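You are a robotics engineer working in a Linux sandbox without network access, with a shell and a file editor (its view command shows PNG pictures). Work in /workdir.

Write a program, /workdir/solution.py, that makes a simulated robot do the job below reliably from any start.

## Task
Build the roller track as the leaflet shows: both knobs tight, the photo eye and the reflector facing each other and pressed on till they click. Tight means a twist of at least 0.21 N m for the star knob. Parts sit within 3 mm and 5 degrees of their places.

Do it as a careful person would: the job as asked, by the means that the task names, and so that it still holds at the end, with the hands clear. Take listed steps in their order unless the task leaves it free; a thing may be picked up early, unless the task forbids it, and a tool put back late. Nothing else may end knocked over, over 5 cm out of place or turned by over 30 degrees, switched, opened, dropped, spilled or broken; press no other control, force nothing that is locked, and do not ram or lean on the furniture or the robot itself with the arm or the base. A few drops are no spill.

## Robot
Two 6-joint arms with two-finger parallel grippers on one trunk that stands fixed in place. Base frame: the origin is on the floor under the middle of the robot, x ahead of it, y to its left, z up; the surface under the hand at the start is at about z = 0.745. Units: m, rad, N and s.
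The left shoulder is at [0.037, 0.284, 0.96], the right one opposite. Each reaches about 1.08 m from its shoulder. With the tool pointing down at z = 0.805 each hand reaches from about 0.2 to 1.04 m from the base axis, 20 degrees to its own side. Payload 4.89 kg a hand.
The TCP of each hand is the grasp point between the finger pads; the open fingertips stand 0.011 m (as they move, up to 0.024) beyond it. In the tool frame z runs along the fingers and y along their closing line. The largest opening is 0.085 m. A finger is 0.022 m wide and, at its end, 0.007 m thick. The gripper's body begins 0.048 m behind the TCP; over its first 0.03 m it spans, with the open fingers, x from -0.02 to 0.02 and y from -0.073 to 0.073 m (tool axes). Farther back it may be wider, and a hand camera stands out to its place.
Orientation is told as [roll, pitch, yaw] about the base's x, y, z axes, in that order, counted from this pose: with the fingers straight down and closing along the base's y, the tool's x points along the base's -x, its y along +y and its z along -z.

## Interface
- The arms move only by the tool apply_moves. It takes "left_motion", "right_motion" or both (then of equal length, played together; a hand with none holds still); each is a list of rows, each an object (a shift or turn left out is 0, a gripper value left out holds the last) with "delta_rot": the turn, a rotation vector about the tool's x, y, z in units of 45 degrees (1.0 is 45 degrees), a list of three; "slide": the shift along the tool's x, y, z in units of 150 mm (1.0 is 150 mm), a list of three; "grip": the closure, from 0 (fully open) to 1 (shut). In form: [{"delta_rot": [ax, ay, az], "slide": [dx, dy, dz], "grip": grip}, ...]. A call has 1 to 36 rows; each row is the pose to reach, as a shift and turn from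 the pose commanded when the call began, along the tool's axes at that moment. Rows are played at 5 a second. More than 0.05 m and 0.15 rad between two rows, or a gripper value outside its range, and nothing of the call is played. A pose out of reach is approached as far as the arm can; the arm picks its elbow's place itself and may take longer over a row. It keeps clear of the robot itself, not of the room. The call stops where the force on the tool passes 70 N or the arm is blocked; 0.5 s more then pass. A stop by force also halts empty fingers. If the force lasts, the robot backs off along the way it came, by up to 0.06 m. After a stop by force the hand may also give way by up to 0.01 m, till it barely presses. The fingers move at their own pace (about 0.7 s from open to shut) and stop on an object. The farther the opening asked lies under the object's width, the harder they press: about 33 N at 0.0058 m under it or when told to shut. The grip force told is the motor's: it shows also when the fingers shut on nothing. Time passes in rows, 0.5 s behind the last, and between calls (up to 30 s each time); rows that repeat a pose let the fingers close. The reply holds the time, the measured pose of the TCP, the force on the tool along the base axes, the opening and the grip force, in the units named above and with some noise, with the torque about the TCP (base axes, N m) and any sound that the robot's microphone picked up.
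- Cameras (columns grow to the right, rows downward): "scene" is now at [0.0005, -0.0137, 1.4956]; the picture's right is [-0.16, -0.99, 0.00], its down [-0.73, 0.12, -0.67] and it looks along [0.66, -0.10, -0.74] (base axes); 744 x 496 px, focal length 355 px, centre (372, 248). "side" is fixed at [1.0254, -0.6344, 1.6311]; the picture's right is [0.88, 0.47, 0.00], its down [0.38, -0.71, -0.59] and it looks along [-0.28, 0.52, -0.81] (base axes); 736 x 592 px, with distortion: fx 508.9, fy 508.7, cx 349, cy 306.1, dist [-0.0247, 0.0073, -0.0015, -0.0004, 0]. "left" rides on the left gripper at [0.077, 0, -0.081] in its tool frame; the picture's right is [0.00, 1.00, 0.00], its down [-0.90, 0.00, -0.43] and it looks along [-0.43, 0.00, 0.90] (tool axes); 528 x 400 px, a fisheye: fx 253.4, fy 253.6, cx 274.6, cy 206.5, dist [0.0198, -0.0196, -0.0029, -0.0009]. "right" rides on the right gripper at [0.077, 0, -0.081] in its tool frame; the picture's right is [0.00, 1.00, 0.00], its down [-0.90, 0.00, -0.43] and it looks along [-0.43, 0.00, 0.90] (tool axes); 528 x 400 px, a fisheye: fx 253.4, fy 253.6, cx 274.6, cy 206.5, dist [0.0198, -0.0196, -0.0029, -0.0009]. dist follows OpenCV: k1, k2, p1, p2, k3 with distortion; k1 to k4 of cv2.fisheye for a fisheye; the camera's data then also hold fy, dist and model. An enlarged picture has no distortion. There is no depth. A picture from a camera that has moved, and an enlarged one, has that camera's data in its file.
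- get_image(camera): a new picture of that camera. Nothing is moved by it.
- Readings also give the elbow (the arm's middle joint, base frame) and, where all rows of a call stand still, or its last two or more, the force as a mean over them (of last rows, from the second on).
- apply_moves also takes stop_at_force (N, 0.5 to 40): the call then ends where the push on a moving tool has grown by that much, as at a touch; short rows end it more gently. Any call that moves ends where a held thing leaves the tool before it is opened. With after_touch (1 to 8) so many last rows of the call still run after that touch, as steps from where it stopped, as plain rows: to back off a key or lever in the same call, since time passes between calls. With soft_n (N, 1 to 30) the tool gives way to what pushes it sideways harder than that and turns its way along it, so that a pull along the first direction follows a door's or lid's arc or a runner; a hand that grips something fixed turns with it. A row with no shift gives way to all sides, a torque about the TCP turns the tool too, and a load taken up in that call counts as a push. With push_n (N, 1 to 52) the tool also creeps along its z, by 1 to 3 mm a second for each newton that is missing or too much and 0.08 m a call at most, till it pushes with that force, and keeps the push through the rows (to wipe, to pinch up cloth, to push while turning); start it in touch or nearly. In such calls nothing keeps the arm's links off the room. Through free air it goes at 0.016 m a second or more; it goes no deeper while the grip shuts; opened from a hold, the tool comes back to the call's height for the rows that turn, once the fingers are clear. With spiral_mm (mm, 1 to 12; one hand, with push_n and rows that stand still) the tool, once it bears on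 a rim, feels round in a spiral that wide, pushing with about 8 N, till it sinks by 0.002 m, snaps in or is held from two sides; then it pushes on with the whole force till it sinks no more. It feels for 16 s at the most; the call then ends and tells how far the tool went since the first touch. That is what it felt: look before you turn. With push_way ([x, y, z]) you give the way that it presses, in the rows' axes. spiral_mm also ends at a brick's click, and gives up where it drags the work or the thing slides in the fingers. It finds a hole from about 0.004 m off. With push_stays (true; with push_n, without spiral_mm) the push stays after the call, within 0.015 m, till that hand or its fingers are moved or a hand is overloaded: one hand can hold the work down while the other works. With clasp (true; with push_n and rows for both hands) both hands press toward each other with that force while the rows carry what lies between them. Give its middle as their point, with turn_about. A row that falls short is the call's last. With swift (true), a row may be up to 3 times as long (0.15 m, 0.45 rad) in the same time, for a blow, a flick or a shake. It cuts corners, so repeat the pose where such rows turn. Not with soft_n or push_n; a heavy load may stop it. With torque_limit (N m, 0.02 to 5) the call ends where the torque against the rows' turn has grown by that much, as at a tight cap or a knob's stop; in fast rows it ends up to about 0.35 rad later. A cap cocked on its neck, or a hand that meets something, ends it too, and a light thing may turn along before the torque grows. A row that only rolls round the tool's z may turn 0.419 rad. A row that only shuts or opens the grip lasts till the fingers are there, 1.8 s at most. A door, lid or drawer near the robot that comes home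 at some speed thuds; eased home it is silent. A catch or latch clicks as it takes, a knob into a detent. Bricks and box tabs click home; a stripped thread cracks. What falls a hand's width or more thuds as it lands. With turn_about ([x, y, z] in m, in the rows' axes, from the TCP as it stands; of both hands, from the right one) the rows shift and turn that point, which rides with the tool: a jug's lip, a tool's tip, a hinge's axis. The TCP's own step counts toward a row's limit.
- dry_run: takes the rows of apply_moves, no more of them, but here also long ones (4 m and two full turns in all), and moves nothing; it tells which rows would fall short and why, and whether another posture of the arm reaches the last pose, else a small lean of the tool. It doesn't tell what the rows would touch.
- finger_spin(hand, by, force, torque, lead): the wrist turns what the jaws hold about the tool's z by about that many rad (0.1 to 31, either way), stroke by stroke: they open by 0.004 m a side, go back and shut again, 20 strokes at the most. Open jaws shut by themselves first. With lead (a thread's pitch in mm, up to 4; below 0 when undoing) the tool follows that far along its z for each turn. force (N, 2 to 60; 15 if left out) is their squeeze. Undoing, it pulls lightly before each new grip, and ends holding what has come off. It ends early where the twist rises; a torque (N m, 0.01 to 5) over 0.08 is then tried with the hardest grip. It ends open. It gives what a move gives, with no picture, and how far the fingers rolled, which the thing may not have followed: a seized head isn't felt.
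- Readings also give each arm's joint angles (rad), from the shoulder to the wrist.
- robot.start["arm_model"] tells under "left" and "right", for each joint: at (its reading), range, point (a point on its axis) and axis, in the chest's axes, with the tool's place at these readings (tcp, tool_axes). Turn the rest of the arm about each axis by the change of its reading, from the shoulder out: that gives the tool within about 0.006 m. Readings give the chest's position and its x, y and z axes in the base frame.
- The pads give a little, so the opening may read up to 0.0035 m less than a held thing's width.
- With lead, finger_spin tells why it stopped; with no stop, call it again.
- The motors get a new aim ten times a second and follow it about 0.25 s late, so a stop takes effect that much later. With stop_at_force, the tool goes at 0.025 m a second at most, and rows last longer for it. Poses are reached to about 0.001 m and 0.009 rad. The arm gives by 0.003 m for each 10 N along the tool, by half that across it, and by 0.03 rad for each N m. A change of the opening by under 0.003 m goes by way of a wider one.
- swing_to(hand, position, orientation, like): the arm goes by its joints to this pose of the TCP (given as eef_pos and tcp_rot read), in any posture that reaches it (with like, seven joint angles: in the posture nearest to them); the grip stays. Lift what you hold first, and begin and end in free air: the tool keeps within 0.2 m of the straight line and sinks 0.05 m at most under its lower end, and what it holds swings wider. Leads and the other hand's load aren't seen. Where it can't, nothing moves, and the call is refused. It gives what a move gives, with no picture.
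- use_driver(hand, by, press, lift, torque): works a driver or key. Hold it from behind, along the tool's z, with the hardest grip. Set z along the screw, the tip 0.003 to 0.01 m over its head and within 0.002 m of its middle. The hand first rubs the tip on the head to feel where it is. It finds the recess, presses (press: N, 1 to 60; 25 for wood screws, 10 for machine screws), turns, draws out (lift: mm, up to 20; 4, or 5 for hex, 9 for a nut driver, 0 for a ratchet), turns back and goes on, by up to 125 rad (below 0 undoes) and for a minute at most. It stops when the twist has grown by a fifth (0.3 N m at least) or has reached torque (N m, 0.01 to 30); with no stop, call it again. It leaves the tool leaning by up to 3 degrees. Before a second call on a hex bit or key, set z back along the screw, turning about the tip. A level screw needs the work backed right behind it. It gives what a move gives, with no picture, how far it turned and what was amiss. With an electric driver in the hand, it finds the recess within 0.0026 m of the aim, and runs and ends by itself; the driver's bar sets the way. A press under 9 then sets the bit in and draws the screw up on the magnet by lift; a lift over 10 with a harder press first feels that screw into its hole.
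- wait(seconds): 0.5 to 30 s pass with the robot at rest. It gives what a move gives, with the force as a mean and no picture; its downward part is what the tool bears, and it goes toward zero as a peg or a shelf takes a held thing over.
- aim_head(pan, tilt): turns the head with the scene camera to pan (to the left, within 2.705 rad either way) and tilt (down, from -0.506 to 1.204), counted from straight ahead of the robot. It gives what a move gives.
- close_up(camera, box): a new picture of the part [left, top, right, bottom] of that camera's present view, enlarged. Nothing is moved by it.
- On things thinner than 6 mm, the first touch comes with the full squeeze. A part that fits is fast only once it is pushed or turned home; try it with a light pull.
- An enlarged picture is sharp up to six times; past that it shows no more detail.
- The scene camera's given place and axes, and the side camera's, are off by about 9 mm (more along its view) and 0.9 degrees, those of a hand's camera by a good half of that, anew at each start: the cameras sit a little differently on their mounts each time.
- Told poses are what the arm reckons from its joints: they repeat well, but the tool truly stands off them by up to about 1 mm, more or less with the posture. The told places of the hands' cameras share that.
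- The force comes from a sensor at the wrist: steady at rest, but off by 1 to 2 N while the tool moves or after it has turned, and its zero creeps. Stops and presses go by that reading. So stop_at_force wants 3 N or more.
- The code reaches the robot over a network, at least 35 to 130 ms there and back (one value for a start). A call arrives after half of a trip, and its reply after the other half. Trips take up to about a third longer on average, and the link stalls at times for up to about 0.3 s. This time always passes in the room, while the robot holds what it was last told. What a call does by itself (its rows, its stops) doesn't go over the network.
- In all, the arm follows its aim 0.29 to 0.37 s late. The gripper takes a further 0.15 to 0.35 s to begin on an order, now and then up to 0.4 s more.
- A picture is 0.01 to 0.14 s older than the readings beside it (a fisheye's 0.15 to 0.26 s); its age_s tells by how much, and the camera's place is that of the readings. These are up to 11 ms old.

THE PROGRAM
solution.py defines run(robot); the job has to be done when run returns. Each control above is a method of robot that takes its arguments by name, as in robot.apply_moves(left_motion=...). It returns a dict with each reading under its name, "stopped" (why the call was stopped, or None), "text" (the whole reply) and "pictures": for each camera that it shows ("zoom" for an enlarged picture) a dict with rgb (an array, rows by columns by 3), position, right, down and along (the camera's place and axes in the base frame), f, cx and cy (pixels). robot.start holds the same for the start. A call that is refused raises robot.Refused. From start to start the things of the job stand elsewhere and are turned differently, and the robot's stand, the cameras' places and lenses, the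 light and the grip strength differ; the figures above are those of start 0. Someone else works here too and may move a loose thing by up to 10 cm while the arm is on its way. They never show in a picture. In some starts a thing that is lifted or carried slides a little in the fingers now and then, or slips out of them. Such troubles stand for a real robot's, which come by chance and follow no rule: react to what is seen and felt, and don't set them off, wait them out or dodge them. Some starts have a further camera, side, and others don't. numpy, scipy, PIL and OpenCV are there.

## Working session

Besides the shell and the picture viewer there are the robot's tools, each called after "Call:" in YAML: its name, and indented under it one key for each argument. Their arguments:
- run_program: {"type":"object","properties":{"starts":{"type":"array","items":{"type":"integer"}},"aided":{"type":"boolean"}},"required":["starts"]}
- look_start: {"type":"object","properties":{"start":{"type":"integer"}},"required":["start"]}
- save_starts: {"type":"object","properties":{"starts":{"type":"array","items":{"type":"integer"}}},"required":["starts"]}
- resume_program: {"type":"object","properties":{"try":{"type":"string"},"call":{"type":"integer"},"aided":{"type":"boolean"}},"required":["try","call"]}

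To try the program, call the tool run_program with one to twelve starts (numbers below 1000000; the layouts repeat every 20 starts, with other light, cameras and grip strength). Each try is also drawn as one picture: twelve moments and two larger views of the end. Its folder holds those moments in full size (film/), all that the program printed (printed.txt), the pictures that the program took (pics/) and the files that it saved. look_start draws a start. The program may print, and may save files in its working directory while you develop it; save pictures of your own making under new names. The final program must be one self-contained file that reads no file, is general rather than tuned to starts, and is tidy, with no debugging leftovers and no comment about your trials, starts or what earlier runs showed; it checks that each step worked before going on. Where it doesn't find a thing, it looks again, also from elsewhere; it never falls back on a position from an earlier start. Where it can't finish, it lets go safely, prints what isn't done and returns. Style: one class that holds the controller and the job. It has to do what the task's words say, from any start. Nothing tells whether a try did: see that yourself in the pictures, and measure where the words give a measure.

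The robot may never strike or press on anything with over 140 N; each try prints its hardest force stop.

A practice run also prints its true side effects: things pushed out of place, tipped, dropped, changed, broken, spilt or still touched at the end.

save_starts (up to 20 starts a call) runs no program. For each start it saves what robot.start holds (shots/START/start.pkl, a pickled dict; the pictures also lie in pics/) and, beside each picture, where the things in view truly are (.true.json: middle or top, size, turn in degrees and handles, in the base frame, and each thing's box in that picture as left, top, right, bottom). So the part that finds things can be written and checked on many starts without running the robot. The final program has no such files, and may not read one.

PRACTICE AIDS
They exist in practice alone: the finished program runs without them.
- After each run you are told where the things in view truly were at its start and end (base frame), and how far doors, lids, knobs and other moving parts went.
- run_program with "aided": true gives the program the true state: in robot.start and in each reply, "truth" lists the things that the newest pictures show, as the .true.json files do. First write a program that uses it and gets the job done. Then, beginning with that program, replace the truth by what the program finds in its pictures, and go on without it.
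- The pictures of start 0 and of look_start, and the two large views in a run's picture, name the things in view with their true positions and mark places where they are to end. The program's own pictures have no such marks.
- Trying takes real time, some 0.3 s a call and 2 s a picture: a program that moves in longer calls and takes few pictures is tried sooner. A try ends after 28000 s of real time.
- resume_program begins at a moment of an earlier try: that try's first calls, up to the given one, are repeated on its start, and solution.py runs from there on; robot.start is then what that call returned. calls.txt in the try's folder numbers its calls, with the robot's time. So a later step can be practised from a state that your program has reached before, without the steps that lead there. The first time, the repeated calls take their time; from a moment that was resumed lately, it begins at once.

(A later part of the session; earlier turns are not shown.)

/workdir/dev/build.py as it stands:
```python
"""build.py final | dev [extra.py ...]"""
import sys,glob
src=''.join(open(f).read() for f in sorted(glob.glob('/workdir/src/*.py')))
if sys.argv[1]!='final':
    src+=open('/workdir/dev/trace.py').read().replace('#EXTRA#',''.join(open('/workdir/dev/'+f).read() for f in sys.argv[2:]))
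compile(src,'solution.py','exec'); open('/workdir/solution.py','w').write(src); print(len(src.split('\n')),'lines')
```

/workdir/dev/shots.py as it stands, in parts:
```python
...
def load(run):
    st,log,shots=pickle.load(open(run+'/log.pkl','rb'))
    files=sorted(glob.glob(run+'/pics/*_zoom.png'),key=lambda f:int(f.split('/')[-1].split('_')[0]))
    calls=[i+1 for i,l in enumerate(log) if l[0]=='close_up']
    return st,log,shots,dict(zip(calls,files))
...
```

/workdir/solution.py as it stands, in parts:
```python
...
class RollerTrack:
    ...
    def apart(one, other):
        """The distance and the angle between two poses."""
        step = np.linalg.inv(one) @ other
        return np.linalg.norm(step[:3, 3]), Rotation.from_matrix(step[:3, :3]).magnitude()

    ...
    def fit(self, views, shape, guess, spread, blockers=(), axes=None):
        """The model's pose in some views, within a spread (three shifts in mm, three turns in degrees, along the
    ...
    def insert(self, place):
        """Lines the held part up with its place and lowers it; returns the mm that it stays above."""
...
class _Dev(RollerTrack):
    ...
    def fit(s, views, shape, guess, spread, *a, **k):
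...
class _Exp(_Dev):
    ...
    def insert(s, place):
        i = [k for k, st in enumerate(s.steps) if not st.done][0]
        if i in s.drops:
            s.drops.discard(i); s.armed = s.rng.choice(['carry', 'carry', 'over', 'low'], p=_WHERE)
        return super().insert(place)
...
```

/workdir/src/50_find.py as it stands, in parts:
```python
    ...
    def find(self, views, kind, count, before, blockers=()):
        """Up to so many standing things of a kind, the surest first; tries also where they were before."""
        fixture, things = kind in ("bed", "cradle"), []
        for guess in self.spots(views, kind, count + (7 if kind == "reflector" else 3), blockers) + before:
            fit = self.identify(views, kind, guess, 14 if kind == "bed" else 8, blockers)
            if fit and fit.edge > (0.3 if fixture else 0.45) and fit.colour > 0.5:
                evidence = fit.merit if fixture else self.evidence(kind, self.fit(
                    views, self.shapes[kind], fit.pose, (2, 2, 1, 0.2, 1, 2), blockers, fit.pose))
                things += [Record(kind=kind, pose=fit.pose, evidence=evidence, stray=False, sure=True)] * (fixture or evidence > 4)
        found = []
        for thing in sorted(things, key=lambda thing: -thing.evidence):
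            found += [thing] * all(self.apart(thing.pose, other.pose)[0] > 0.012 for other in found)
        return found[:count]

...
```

Call:
run_program:
  starts: [68,69,70,71,73,74,76,79]
  aided: true

```text
start 68: the program ran to its end; ended at 116 s after 39 calls; force stops 0; side effects: none; picture: runs/018_start68/film.png
truly, at the start (base frame, m): track bed middle [0.558, -0.026, 0.788], turned -89.0 degrees; side frame middle [0.594, -0.24, 0.762], turned 4.0 degrees; guide rail middle [0.656, -0.354, 0.754], turned -1.0 degrees; side frame middle [0.643, -0.291, 0.762], turned 4.0 degrees; guide rail middle [0.553, -0.472, 0.754], turned 154.0 degrees; conveyor roller middle [0.364, 0.19, 0.757], turned 59.0 degrees; conveyor roller middle [0.534, 0.208, 0.763], turned 0.0 degrees; conveyor roller middle [0.471, 0.38, 0.757], turned 152.0 degrees; conveyor roller middle [0.638, 0.208, 0.763], turned 0.0 degrees; conveyor roller middle [0.721, -0.028, 0.757], turned -171.0 degrees; end stop middle [0.395, -0.084, 0.771], turned 159.0 degrees; star knob middle [0.67, 0.014, 0.753], turned 21.0 degrees; star knob middle [0.733, -0.182, 0.753], turned -87.0 degrees; photo eye middle [0.691, 0.092, 0.76], turned -136.0 degrees; reflector middle [0.745, 0.138, 0.76], turned -22.0 degrees; roller cradle middle [0.586, 0.208, 0.755], turned -90.0 degrees
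truly, at the end (base frame, m): track bed middle [0.558, -0.026, 0.788], turned -89.0 degrees; side frame middle [0.594, -0.24, 0.762], turned 4.0 degrees; guide rail middle [0.656, -0.354, 0.754], turned -1.0 degrees; side frame middle [0.643, -0.291, 0.762], turned 4.0 degrees; guide rail middle [0.553, -0.472, 0.754], turned 154.0 degrees; conveyor roller middle [0.364, 0.19, 0.757], turned 59.0 degrees; conveyor roller middle [0.534, 0.208, 0.763], turned 0.0 degrees; conveyor roller middle [0.471, 0.38, 0.757], turned 152.0 degrees; conveyor roller middle [0.638, 0.208, 0.763], turned 0.0 degrees; conveyor roller middle [0.721, -0.028, 0.757], turned -171.0 degrees; end stop middle [0.395, -0.084, 0.771], turned 159.0 degrees; star knob middle [0.67, 0.014, 0.753], turned 21.0 degrees; star knob middle [0.733, -0.182, 0.753], turned -87.0 degrees; photo eye middle [0.691, 0.092, 0.76], turned -136.0 degrees; reflector middle [0.745, 0.138, 0.76], turned -22.0 degrees; roller cradle middle [0.586, 0.208, 0.755], turned -90.0 degrees
CRASH ngs += [Record(kind=kind, pose=fit.pose, evidence=evidence, stray=False, sure=True)] * (fixture or evidence > 4)
              ~~~~~~~~~~~~~~~~~~~~~~~~~~~~~~~~~~~~~~~~~~~~~~~~~~~~~~~~~~~~~~~~~~~~~~~~~~~~~~^~~~~~~~~~~~~~~~~~~~~~~~~~~
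TypeError: can't multiply sequence by non-int of type 'numpy.bool'

start 69: the program ran to its end; ended at 115 s after 39 calls; force stops 0; side effects: none; picture: runs/018_start69/film.png
truly, at the start (base frame, m): track bed middle [0.464, -0.042, 0.788], turned 49.0 degrees; side frame middle [0.643, -0.245, 0.762], turned 177.0 degrees; guide rail middle [0.631, -0.356, 0.754], turned 0.0 degrees; side frame middle [0.607, -0.296, 0.762], turned -1.0 degrees; guide rail middle [0.634, -0.433, 0.754], turned 164.0 degrees; conveyor roller middle [0.406, 0.192, 0.757], turned 176.0 degrees; conveyor roller middle [0.584, 0.208, 0.763], turned 0.0 degrees; conveyor roller middle [0.832, 0.256, 0.757], turned -64.0 degrees; conveyor roller middle [0.851, 0.304, 0.757], turned -45.0 degrees; conveyor roller middle [0.687, 0.211, 0.761], turned -82.0 degrees; end stop middle [0.773, 0.062, 0.771], turned -177.0 degrees; star knob middle [0.706, 0.094, 0.753], turned 54.0 degrees; star knob middle [0.677, -0.117, 0.753], turned 34.0 degrees; photo eye middle [0.661, 0.335, 0.76], turned 67.0 degrees; reflector middle [0.661, -0.02, 0.76], turned 62.0 degrees; roller cradle middle [0.636, 0.208, 0.755], turned -90.0 degrees
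truly, at the end (base frame, m): track bed middle [0.464, -0.042, 0.788], turned 49.0 degrees; side frame middle [0.643, -0.245, 0.762], turned 177.0 degrees; guide rail middle [0.631, -0.356, 0.754], turned 0.0 degrees; side frame middle [0.607, -0.296, 0.762], turned -1.0 degrees; guide rail middle [0.634, -0.433, 0.754], turned 164.0 degrees; conveyor roller middle [0.406, 0.192, 0.757], turned 176.0 degrees; conveyor roller middle [0.584, 0.208, 0.763], turned 0.0 degrees; conveyor roller middle [0.832, 0.256, 0.757], turned -64.0 degrees; conveyor roller middle [0.851, 0.304, 0.757], turned -45.0 degrees; conveyor roller middle [0.687, 0.211, 0.761], turned -82.0 degrees; end stop middle [0.773, 0.062, 0.771], turned -177.0 degrees; star knob middle [0.706, 0.094, 0.753], turned 54.0 degrees; star knob middle [0.677, -0.117, 0.753], turned 34.0 degrees; photo eye middle [0.661, 0.335, 0.76], turned 67.0 degrees; reflector middle [0.661, -0.02, 0.76], turned 62.0 degrees; roller cradle middle [0.636, 0.208, 0.755], turned -90.0 degrees
CRASH ngs += [Record(kind=kind, pose=fit.pose, evidence=evidence, stray=False, sure=True)] * (fixture or evidence > 4)
              ~~~~~~~~~~~~~~~~~~~~~~~~~~~~~~~~~~~~~~~~~~~~~~~~~~~~~~~~~~~~~~~~~~~~~~~~~~~~~~^~~~~~~~~~~~~~~~~~~~~~~~~~~
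TypeError: can't multiply sequence by non-int of type 'numpy.bool'

start 70: the program ran to its end; ended at 117 s after 39 calls; force stops 0; side effects: none; picture: runs/018_start70/film.png
truly, at the start (base frame, m): track bed middle [0.411, -0.104, 0.788], turned -7.0 degrees; side frame middle [0.6, -0.231, 0.762], turned 3.0 degrees; guide rail middle [0.497, -0.366, 0.754], turned -2.0 degrees; side frame middle [0.584, -0.299, 0.762], turned -178.0 degrees; guide rail middle [0.64, -0.441, 0.754], turned 15.0 degrees; conveyor roller middle [0.495, 0.078, 0.757], turned -120.0 degrees; conveyor roller middle [0.534, 0.208, 0.763], turned 0.0 degrees; conveyor roller middle [0.371, 0.221, 0.757], turned 6.0 degrees; conveyor roller middle [0.64, 0.231, 0.761], turned -102.0 degrees; conveyor roller middle [0.631, 0.339, 0.757], turned -42.0 degrees; end stop middle [0.744, 0.152, 0.771], turned -5.0 degrees; star knob middle [0.667, -0.012, 0.753], turned 61.0 degrees; star knob middle [0.679, -0.157, 0.753], turned -136.0 degrees; photo eye middle [0.33, 0.065, 0.76], turned 175.0 degrees; reflector middle [0.594, 0.03, 0.76], turned 54.0 degrees; roller cradle middle [0.586, 0.208, 0.755], turned -90.0 degrees
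truly, at the end (base frame, m): track bed middle [0.411, -0.104, 0.788], turned -7.0 degrees; side frame middle [0.6, -0.231, 0.762], turned 3.0 degrees; guide rail middle [0.497, -0.366, 0.754], turned -2.0 degrees; side frame middle [0.584, -0.299, 0.762], turned -178.0 degrees; guide rail middle [0.64, -0.441, 0.754], turned 15.0 degrees; conveyor roller middle [0.495, 0.078, 0.757], turned -120.0 degrees; conveyor roller middle [0.534, 0.208, 0.763], turned 0.0 degrees; conveyor roller middle [0.371, 0.221, 0.757], turned 6.0 degrees; conveyor roller middle [0.64, 0.231, 0.761], turned -102.0 degrees; conveyor roller middle [0.631, 0.339, 0.757], turned -42.0 degrees; end stop middle [0.744, 0.152, 0.771], turned -5.0 degrees; star knob middle [0.667, -0.012, 0.753], turned 61.0 degrees; star knob middle [0.679, -0.157, 0.753], turned -136.0 degrees; photo eye middle [0.33, 0.065, 0.76], turned 175.0 degrees; reflector middle [0.594, 0.03, 0.76], turned 54.0 degrees; roller cradle middle [0.586, 0.208, 0.755], turned -90.0 degrees
CRASH ngs += [Record(kind=kind, pose=fit.pose, evidence=evidence, stray=False, sure=True)] * (fixture or evidence > 4)
              ~~~~~~~~~~~~~~~~~~~~~~~~~~~~~~~~~~~~~~~~~~~~~~~~~~~~~~~~~~~~~~~~~~~~~~~~~~~~~~^~~~~~~~~~~~~~~~~~~~~~~~~~~
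TypeError: can't multiply sequence by non-int of type 'numpy.bool'

start 71: the program ran to its end; ended at 118 s after 39 calls; force stops 0; side effects: none; picture: runs/018_start71/film.png
truly, at the start (base frame, m): track bed middle [0.536, -0.085, 0.788], turned -90.0 degrees; side frame middle [0.574, -0.295, 0.762], turned -5.0 degrees; guide rail middle [0.505, -0.387, 0.754], turned 0.0 degrees; side frame middle [0.601, -0.337, 0.762], turned 0.0 degrees; guide rail middle [0.622, -0.456, 0.754], turned 177.0 degrees; conveyor roller middle [0.322, 0.021, 0.757], turned -125.0 degrees; conveyor roller middle [0.456, 0.059, 0.757], turned 157.0 degrees; conveyor roller middle [0.599, 0.202, 0.763], turned -5.0 degrees; conveyor roller middle [0.651, 0.197, 0.763], turned -5.0 degrees; conveyor roller middle [0.734, 0.196, 0.76], turned 122.0 degrees; end stop middle [0.688, -0.042, 0.771], turned 72.0 degrees; star knob middle [0.388, -0.078, 0.753], turned 160.0 degrees; star knob middle [0.668, 0.059, 0.753], turned -123.0 degrees; photo eye middle [0.729, 0.033, 0.76], turned 97.0 degrees; reflector middle [0.665, -0.142, 0.76], turned -50.0 degrees; roller cradle middle [0.599, 0.202, 0.755], turned -95.0 degrees
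truly, at the end (base frame, m): track bed middle [0.536, -0.085, 0.788], turned -90.0 degrees; side frame middle [0.574, -0.295, 0.762], turned -5.0 degrees; guide rail middle [0.505, -0.387, 0.754], turned 0.0 degrees; side frame middle [0.601, -0.337, 0.762], turned 0.0 degrees; guide rail middle [0.622, -0.456, 0.754], turned 177.0 degrees; conveyor roller middle [0.322, 0.021, 0.757], turned -125.0 degrees; conveyor roller middle [0.456, 0.059, 0.757], turned 157.0 degrees; conveyor roller middle [0.599, 0.202, 0.763], turned -5.0 degrees; conveyor roller middle [0.651, 0.197, 0.763], turned -5.0 degrees; conveyor roller middle [0.734, 0.196, 0.76], turned 122.0 degrees; end stop middle [0.688, -0.042, 0.771], turned 72.0 degrees; star knob middle [0.388, -0.078, 0.753], turned 160.0 degrees; star knob middle [0.668, 0.059, 0.753], turned -123.0 degrees; photo eye middle [0.729, 0.033, 0.76], turned 97.0 degrees; reflector middle [0.665, -0.142, 0.76], turned -50.0 degrees; roller track leaflet middle [0.88, -0.085, 0.878], turned -90.0 degrees
CRASH ngs += [Record(kind=kind, pose=fit.pose, evidence=evidence, stray=False, sure=True)] * (fixture or evidence > 4)
              ~~~~~~~~~~~~~~~~~~~~~~~~~~~~~~~~~~~~~~~~~~~~~~~~~~~~~~~~~~~~~~~~~~~~~~~~~~~~~~^~~~~~~~~~~~~~~~~~~~~~~~~~~
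TypeError: can't multiply sequence by non-int of type 'numpy.bool'

start 73: the program ran to its end; ended at 117 s after 39 calls; force stops 0; side effects: none; picture: runs/018_start73/film.png
truly, at the start (base frame, m): track bed middle [0.703, 0.052, 0.788], turned -91.0 degrees; side frame middle [0.634, -0.14, 0.762], turned -175.0 degrees; guide rail middle [0.756, -0.235, 0.754], turned 2.0 degrees; side frame middle [0.767, -0.193, 0.762], turned 2.0 degrees; guide rail middle [0.782, -0.319, 0.754], turned -15.0 degrees; conveyor roller middle [0.485, 0.341, 0.757], turned -131.0 degrees; conveyor roller middle [0.666, 0.399, 0.76], turned 163.0 degrees; conveyor roller middle [0.508, 0.293, 0.757], turned -97.0 degrees; conveyor roller middle [0.788, 0.308, 0.763], turned 0.0 degrees; conveyor roller middle [0.873, 0.131, 0.757], turned -4.0 degrees; end stop middle [0.81, 0.042, 0.771], turned -4.0 degrees; star knob middle [0.549, 0.145, 0.753], turned 97.0 degrees; star knob middle [0.849, -0.055, 0.753], turned -95.0 degrees; photo eye middle [0.547, 0.093, 0.76], turned -171.0 degrees; reflector middle [0.799, 0.46, 0.76], turned -44.0 degrees; roller cradle middle [0.736, 0.308, 0.755], turned -90.0 degrees
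truly, at the end (base frame, m): track bed middle [0.703, 0.052, 0.788], turned -91.0 degrees; side frame middle [0.634, -0.14, 0.762], turned -175.0 degrees; guide rail middle [0.756, -0.235, 0.754], turned 2.0 degrees; side frame middle [0.767, -0.193, 0.762], turned 2.0 degrees; guide rail middle [0.782, -0.319, 0.754], turned -15.0 degrees; conveyor roller middle [0.485, 0.341, 0.757], turned -131.0 degrees; conveyor roller middle [0.666, 0.399, 0.76], turned 163.0 degrees; conveyor roller middle [0.508, 0.293, 0.757], turned -97.0 degrees; conveyor roller middle [0.788, 0.308, 0.763], turned 0.0 degrees; conveyor roller middle [0.873, 0.131, 0.757], turned -4.0 degrees; end stop middle [0.81, 0.042, 0.771], turned -4.0 degrees; star knob middle [0.549, 0.145, 0.753], turned 97.0 degrees; star knob middle [0.849, -0.055, 0.753], turned -95.0 degrees; photo eye middle [0.547, 0.093, 0.76], turned -171.0 degrees; reflector middle [0.799, 0.46, 0.76], turned -44.0 degrees; roller track leaflet middle [1.015, 0.093, 0.878], turned -89.0 degrees
CRASH ngs += [Record(kind=kind, pose=fit.pose, evidence=evidence, stray=False, sure=True)] * (fixture or evidence > 4)
              ~~~~~~~~~~~~~~~~~~~~~~~~~~~~~~~~~~~~~~~~~~~~~~~~~~~~~~~~~~~~~~~~~~~~~~~~~~~~~~^~~~~~~~~~~~~~~~~~~~~~~~~~~
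TypeError: can't multiply sequence by non-int of type 'numpy.bool'

start 74: the program ran to its end; ended at 116 s after 39 calls; force stops 0; side effects: none; picture: runs/018_start74/film.png
truly, at the start (base frame, m): track bed middle [0.558, 0.112, 0.788], turned -95.0 degrees; side frame middle [0.615, -0.13, 0.762], turned 5.0 degrees; guide rail middle [0.601, -0.189, 0.754], turned 0.0 degrees; side frame middle [0.571, -0.353, 0.762], turned 180.0 degrees; guide rail middle [0.595, -0.234, 0.754], turned -179.0 degrees; conveyor roller middle [0.364, 0.315, 0.757], turned 8.0 degrees; conveyor roller middle [0.547, 0.351, 0.763], turned 0.0 degrees; conveyor roller middle [0.599, 0.351, 0.763], turned 0.0 degrees; conveyor roller middle [0.651, 0.351, 0.763], turned 0.0 degrees; conveyor roller middle [0.592, 0.431, 0.757], turned -118.0 degrees; end stop middle [0.736, 0.134, 0.771], turned 8.0 degrees; star knob middle [0.681, 0.077, 0.753], turned -8.0 degrees; star knob middle [0.701, -0.007, 0.753], turned 170.0 degrees; photo eye middle [0.835, 0.38, 0.76], turned -38.0 degrees; reflector middle [0.398, 0.099, 0.76], turned -92.0 degrees; roller cradle middle [0.599, 0.351, 0.755], turned -90.0 degrees
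truly, at the end (base frame, m): track bed middle [0.558, 0.112, 0.788], turned -95.0 degrees; side frame middle [0.615, -0.13, 0.762], turned 5.0 degrees; guide rail middle [0.601, -0.189, 0.754], turned 0.0 degrees; side frame middle [0.571, -0.353, 0.762], turned 180.0 degrees; guide rail middle [0.595, -0.234, 0.754], turned -179.0 degrees; conveyor roller middle [0.364, 0.315, 0.757], turned 8.0 degrees; conveyor roller middle [0.547, 0.351, 0.763], turned 0.0 degrees; conveyor roller middle [0.599, 0.351, 0.763], turned 0.0 degrees; conveyor roller middle [0.651, 0.351, 0.763], turned 0.0 degrees; conveyor roller middle [0.592, 0.431, 0.757], turned -118.0 degrees; end stop middle [0.736, 0.134, 0.771], turned 8.0 degrees; star knob middle [0.681, 0.077, 0.753], turned -8.0 degrees; star knob middle [0.701, -0.007, 0.753], turned 170.0 degrees; photo eye middle [0.835, 0.38, 0.76], turned -38.0 degrees; reflector middle [0.398, 0.099, 0.76], turned -92.0 degrees; roller track leaflet middle [0.88, 0.115, 0.878], turned -90.0 degrees
CRASH ngs += [Record(kind=kind, pose=fit.pose, evidence=evidence, stray=False, sure=True)] * (fixture or evidence > 4)
              ~~~~~~~~~~~~~~~~~~~~~~~~~~~~~~~~~~~~~~~~~~~~~~~~~~~~~~~~~~~~~~~~~~~~~~~~~~~~~~^~~~~~~~~~~~~~~~~~~~~~~~~~~
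TypeError: can't multiply sequence by non-int of type 'numpy.bool'

start 76: the program ran to its end; ended at 114 s after 39 calls; force stops 0; side effects: none; picture: runs/018_start76/film.png
truly, at the start (base frame, m): track bed middle [0.49, -0.038, 0.788], turned -92.0 degrees; side frame middle [0.642, -0.237, 0.762], turned -1.0 degrees; guide rail middle [0.715, -0.515, 0.754], turned -168.0 degrees; side frame middle [0.661, -0.333, 0.762], turned -177.0 degrees; guide rail middle [0.56, -0.434, 0.754], turned -7.0 degrees; conveyor roller middle [0.446, 0.207, 0.757], turned -170.0 degrees; conveyor roller middle [0.545, 0.217, 0.763], turned 176.0 degrees; conveyor roller middle [0.714, -0.081, 0.757], turned 136.0 degrees; conveyor roller middle [0.684, 0.21, 0.763], turned -2.0 degrees; conveyor roller middle [0.849, 0.255, 0.757], turned 150.0 degrees; end stop middle [0.783, -0.054, 0.771], turned -25.0 degrees; star knob middle [0.723, -0.171, 0.753], turned -173.0 degrees; star knob middle [0.621, -0.186, 0.753], turned 75.0 degrees; photo eye middle [0.762, 0.081, 0.76], turned -27.0 degrees; reflector middle [0.711, 0.074, 0.76], turned -149.0 degrees; roller cradle middle [0.632, 0.212, 0.755], turned -92.0 degrees
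truly, at the end (base frame, m): track bed middle [0.49, -0.038, 0.788], turned -92.0 degrees; side frame middle [0.642, -0.237, 0.762], turned -1.0 degrees; guide rail middle [0.715, -0.515, 0.754], turned -168.0 degrees; side frame middle [0.661, -0.333, 0.762], turned -177.0 degrees; guide rail middle [0.56, -0.434, 0.754], turned -7.0 degrees; conveyor roller middle [0.446, 0.207, 0.757], turned -170.0 degrees; conveyor roller middle [0.545, 0.217, 0.763], turned 176.0 degrees; conveyor roller middle [0.714, -0.081, 0.757], turned 136.0 degrees; conveyor roller middle [0.684, 0.21, 0.763], turned -2.0 degrees; conveyor roller middle [0.849, 0.255, 0.757], turned 150.0 degrees; end stop middle [0.783, -0.054, 0.771], turned -25.0 degrees; star knob middle [0.723, -0.171, 0.753], turned -173.0 degrees; star knob middle [0.621, -0.186, 0.753], turned 75.0 degrees; photo eye middle [0.762, 0.081, 0.76], turned -27.0 degrees; reflector middle [0.711, 0.074, 0.76], turned -149.0 degrees; roller cradle middle [0.632, 0.212, 0.755], turned -92.0 degrees
CRASH ngs += [Record(kind=kind, pose=fit.pose, evidence=evidence, stray=False, sure=True)] * (fixture or evidence > 4)
              ~~~~~~~~~~~~~~~~~~~~~~~~~~~~~~~~~~~~~~~~~~~~~~~~~~~~~~~~~~~~~~~~~~~~~~~~~~~~~~^~~~~~~~~~~~~~~~~~~~~~~~~~~
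TypeError: can't multiply sequence by non-int of type 'numpy.bool'

start 79: the program ran to its end; ended at 116 s after 39 calls; force stops 0; side effects: none; picture: runs/018_start79/film.png
truly, at the start (base frame, m): track bed middle [0.543, 0.008, 0.788], turned -91.0 degrees; side frame middle [0.553, -0.187, 0.762], turned -179.0 degrees; guide rail middle [0.695, -0.279, 0.754], turned -176.0 degrees; side frame middle [0.601, -0.237, 0.762], turned 0.0 degrees; guide rail middle [0.434, -0.397, 0.754], turned 45.0 degrees; conveyor roller middle [0.342, 0.24, 0.757], turned -126.0 degrees; conveyor roller middle [0.534, 0.258, 0.763], turned 0.0 degrees; conveyor roller middle [0.687, 0.082, 0.757], turned -65.0 degrees; conveyor roller middle [0.638, 0.258, 0.763], turned 0.0 degrees; conveyor roller middle [0.784, 0.333, 0.757], turned -37.0 degrees; end stop middle [0.695, -0.024, 0.771], turned -70.0 degrees; star knob middle [0.731, 0.134, 0.753], turned 22.0 degrees; star knob middle [0.685, -0.114, 0.753], turned -178.0 degrees; photo eye middle [0.735, -0.152, 0.76], turned -173.0 degrees; reflector middle [0.445, 0.106, 0.76], turned 88.0 degrees; roller cradle middle [0.586, 0.258, 0.755], turned -90.0 degrees
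truly, at the end (base frame, m): track bed middle [0.543, 0.008, 0.788], turned -91.0 degrees; side frame middle [0.553, -0.187, 0.762], turned -179.0 degrees; guide rail middle [0.695, -0.279, 0.754], turned -176.0 degrees; side frame middle [0.601, -0.237, 0.762], turned 0.0 degrees; guide rail middle [0.434, -0.397, 0.754], turned 45.0 degrees; conveyor roller middle [0.342, 0.24, 0.757], turned -126.0 degrees; conveyor roller middle [0.534, 0.258, 0.763], turned 0.0 degrees; conveyor roller middle [0.687, 0.082, 0.757], turned -65.0 degrees; conveyor roller middle [0.638, 0.258, 0.763], turned 0.0 degrees; conveyor roller middle [0.784, 0.333, 0.757], turned -37.0 degrees; end stop middle [0.695, -0.024, 0.771], turned -70.0 degrees; star knob middle [0.731, 0.134, 0.753], turned 22.0 degrees; star knob middle [0.685, -0.114, 0.753], turned -178.0 degrees; photo eye middle [0.735, -0.152, 0.76], turned -173.0 degrees; reflector middle [0.445, 0.106, 0.76], turned 88.0 degrees; roller cradle middle [0.586, 0.258, 0.755], turned -90.0 degrees
CRASH ngs += [Record(kind=kind, pose=fit.pose, evidence=evidence, stray=False, sure=True)] * (fixture or evidence > 4)
              ~~~~~~~~~~~~~~~~~~~~~~~~~~~~~~~~~~~~~~~~~~~~~~~~~~~~~~~~~~~~~~~~~~~~~~~~~~~~~~^~~~~~~~~~~~~~~~~~~~~~~~~~~
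TypeError: can't multiply sequence by non-int of type 'numpy.bool'
```

```bash
cd /workdir; python3 - <<'EOF'
p='src/50_find.py'; s=open(p).read()
s=s.replace('''                things += [Record(kind=kind, pose=fit.pose, evidence=evidence, stray=False, sure=True)] * (fixture or evidence > 4)
''','''                if fixture or evidence > 4:
                    things.append(Record(kind=kind, pose=fit.pose, evidence=evidence, stray=False, sure=True))
''')
s=s.replace('''            found += [thing] * all(self.apart(thing.pose, other.pose)[0] > 0.012 for other in found)
''','''            if all(self.apart(thing.pose, other.pose)[0] > 0.012 for other in found):
                found.append(thing)
''')
open(p,'w').write(s)
EOF
cat > dev/smoke.py <<'EOF'
"""smoke.py RUN [ncalls]: plays the current dev build against a run's logged replies, as long as the calls keep their kind"""
import sys,os,pickle,glob,cv2,numpy as np
sys.path.insert(0,'/workdir/dev'); from shots import load
d=glob.glob('/workdir/runs/'+sys.argv[1]+'*')[0]; st,log,_,pic=load(d); N=int(sys.argv[2]) if len(sys.argv)>2 else 10**9
s0=pickle.load(open('/workdir/shots/0/start.pkl','rb')); st['pictures']=s0['pictures']
class End(BaseException): pass
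class Robot:
    start=st; i=0
    class Refused(Exception): pass
    def __getattr__(s,name):
        def call(**kw):
            if s.i>=min(N,len(log)): raise End('end of log')
            n,k,r=log[s.i]
            if n!=name:
                if name=='apply_moves' and s.last: return s.last
                while log[s.i][0]!=name and s.i<len(log)-1: s.i+=1
                n,k,r=log[s.i]
            s.i+=1; r=dict(r)
            if name=='close_up': r['pictures']={'zoom':dict(r['pictures']['zoom'],rgb=cv2.imread(pic[s.i])[...,::-1])}
            else: s.last=r
            return r
        return call
os.makedirs('/tmp/smoke',exist_ok=True); os.chdir('/tmp/smoke'); G={}; exec(open('/workdir/solution.py').read(),G); R=Robot(); R.last=None
try: G['run'](R)
except End as e: print('stopped at call',R.i,e)
EOF
python3 dev/build.py dev; export OMP_NUM_THREADS=1; (python3 dev/smoke.py 016_start48 2>&1 | tail -12; grep -c . /tmp/smoke/dev.txt; grep '^[>!<]' /tmp/smoke/dev.txt | cut -c1-60 | tail -12)
```

```text
1464 lines
roller: a move fell short
roller: a move fell short
roller: a move fell short
roller: a move fell short
roller: a move fell short
roller: a move fell short
roller: a move fell short
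roller: a move fell short
Not done: roller, roller, roller, roller, roller, stop, rail, rail, knob, knob, eye, reflector
The hands are not put away: a move fell short
194
> survey t=350
! survey RuntimeError('a move fell short')
> recover t=386
> survey t=391
! survey RuntimeError('a move fell short')
> recover t=435
> survey t=442
! survey RuntimeError('a move fell short')
> recover t=491
> survey t=491
! survey RuntimeError('a move fell short')
> recover t=692
```

```bash
cd /workdir && ls && wc -l src/*.py && cat dev/build.py && cat dev/x_drop.py 2>/dev/null || ls dev
```

```text
dev
pics
runs
shots
solution.py
src
start0
   75 src/10_head.py
  209 src/20_geometry.py
  155 src/30_arm.py
  201 src/40_vision.py
  321 src/50_find.py
  395 src/60_job.py
 1356 total
"""build.py final | dev [extra.py ...]"""
import sys,glob
src=''.join(open(f).read() for f in sorted(glob.glob('/workdir/src/*.py')))
if sys.argv[1]!='final':
    src+=open('/workdir/dev/trace.py').read().replace('#EXTRA#',''.join(open('/workdir/dev/'+f).read() for f in sys.argv[2:]))
compile(src,'solution.py','exec'); open('/workdir/solution.py','w').write(src); print(len(src.split('\n')),'lines')
import os as _os
class _Exp(_Dev):
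    """practice only: lets chosen parts fall during a carry, to exercise the recovery"""
    PLAN = None
    def __init__(s, robot):
        super().__init__(robot)
        s.rng = np.random.default_rng(int(abs(robot.start['left_eef_pos'][0] * 1e4 + robot.start['right_eef_pos'][1] * 1e6 + robot.start['pictures']['scene']['position'][0] * 1e7)))
        s.drops = set(s.rng.choice(14, _DROPS, replace=False, p=np.array(_WEIGHTS) / sum(_WEIGHTS)).tolist()); s.armed = None
        _say('DROPS', s.drops)
    def insert(s, place):
        i = [k for k, st in enumerate(s.steps) if not st.done][0]
        if i in s.drops:
            s.drops.discard(i); s.armed = s.rng.choice(['carry', 'carry', 'over', 'low'], p=_WHERE)
        return super().insert(place)
    def play(s, way, opening=None, **o):
        if s.armed and s.held:
            kind = s.armed
            if kind == 'low' and 'stop_at_force' not in o: return super().play(way, opening, **o)
            s.armed = None
            n = len(way); k = {'carry': int(n * s.rng.uniform(0.3, 0.85)), 'over': n - 1, 'low': 0}[kind]
            first = max(0, k - 28)
            if first: super().play(way[:first], opening)
            part = np.array(way[first:k + 4]); hand = s.hand
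            rows = [{"slide": (st[:3, 3] / 0.15).tolist(), "delta_rot": (Rotation.from_matrix(st[:3, :3]).as_rotvec() / (np.pi / 4)).tolist()} for st in np.linalg.inv(s.aim[hand]) @ part]
            rows += [dict(rows[-1])] * 3
            for r in rows[max(0, k - first - 2):]: r['grip'] = float(np.clip(1 - (s.held.width + 0.012) / 0.085, 0, 1))
            _say('DROP', s.held.kind, kind, _p6(way[k]))
            s.reading = s.robot.apply_moves(**{hand + '_motion': rows}); s.aim[hand] = s.tool(hand)
            s.trail = way[k][:2, 3].copy(); s.holds[hand] = None
            raise RuntimeError('it slipped out of the fingers (practice)')
        return super().play(way, opening, **o)
_DROPS, _WEIGHTS, _WHERE = 4, [2, 2, .8, .8, .8, .8, .8, 3, 2, 2, 1.5, 1.5, 2, 2], [.25, .25, .35, .15]
_MAIN = _Exp
```

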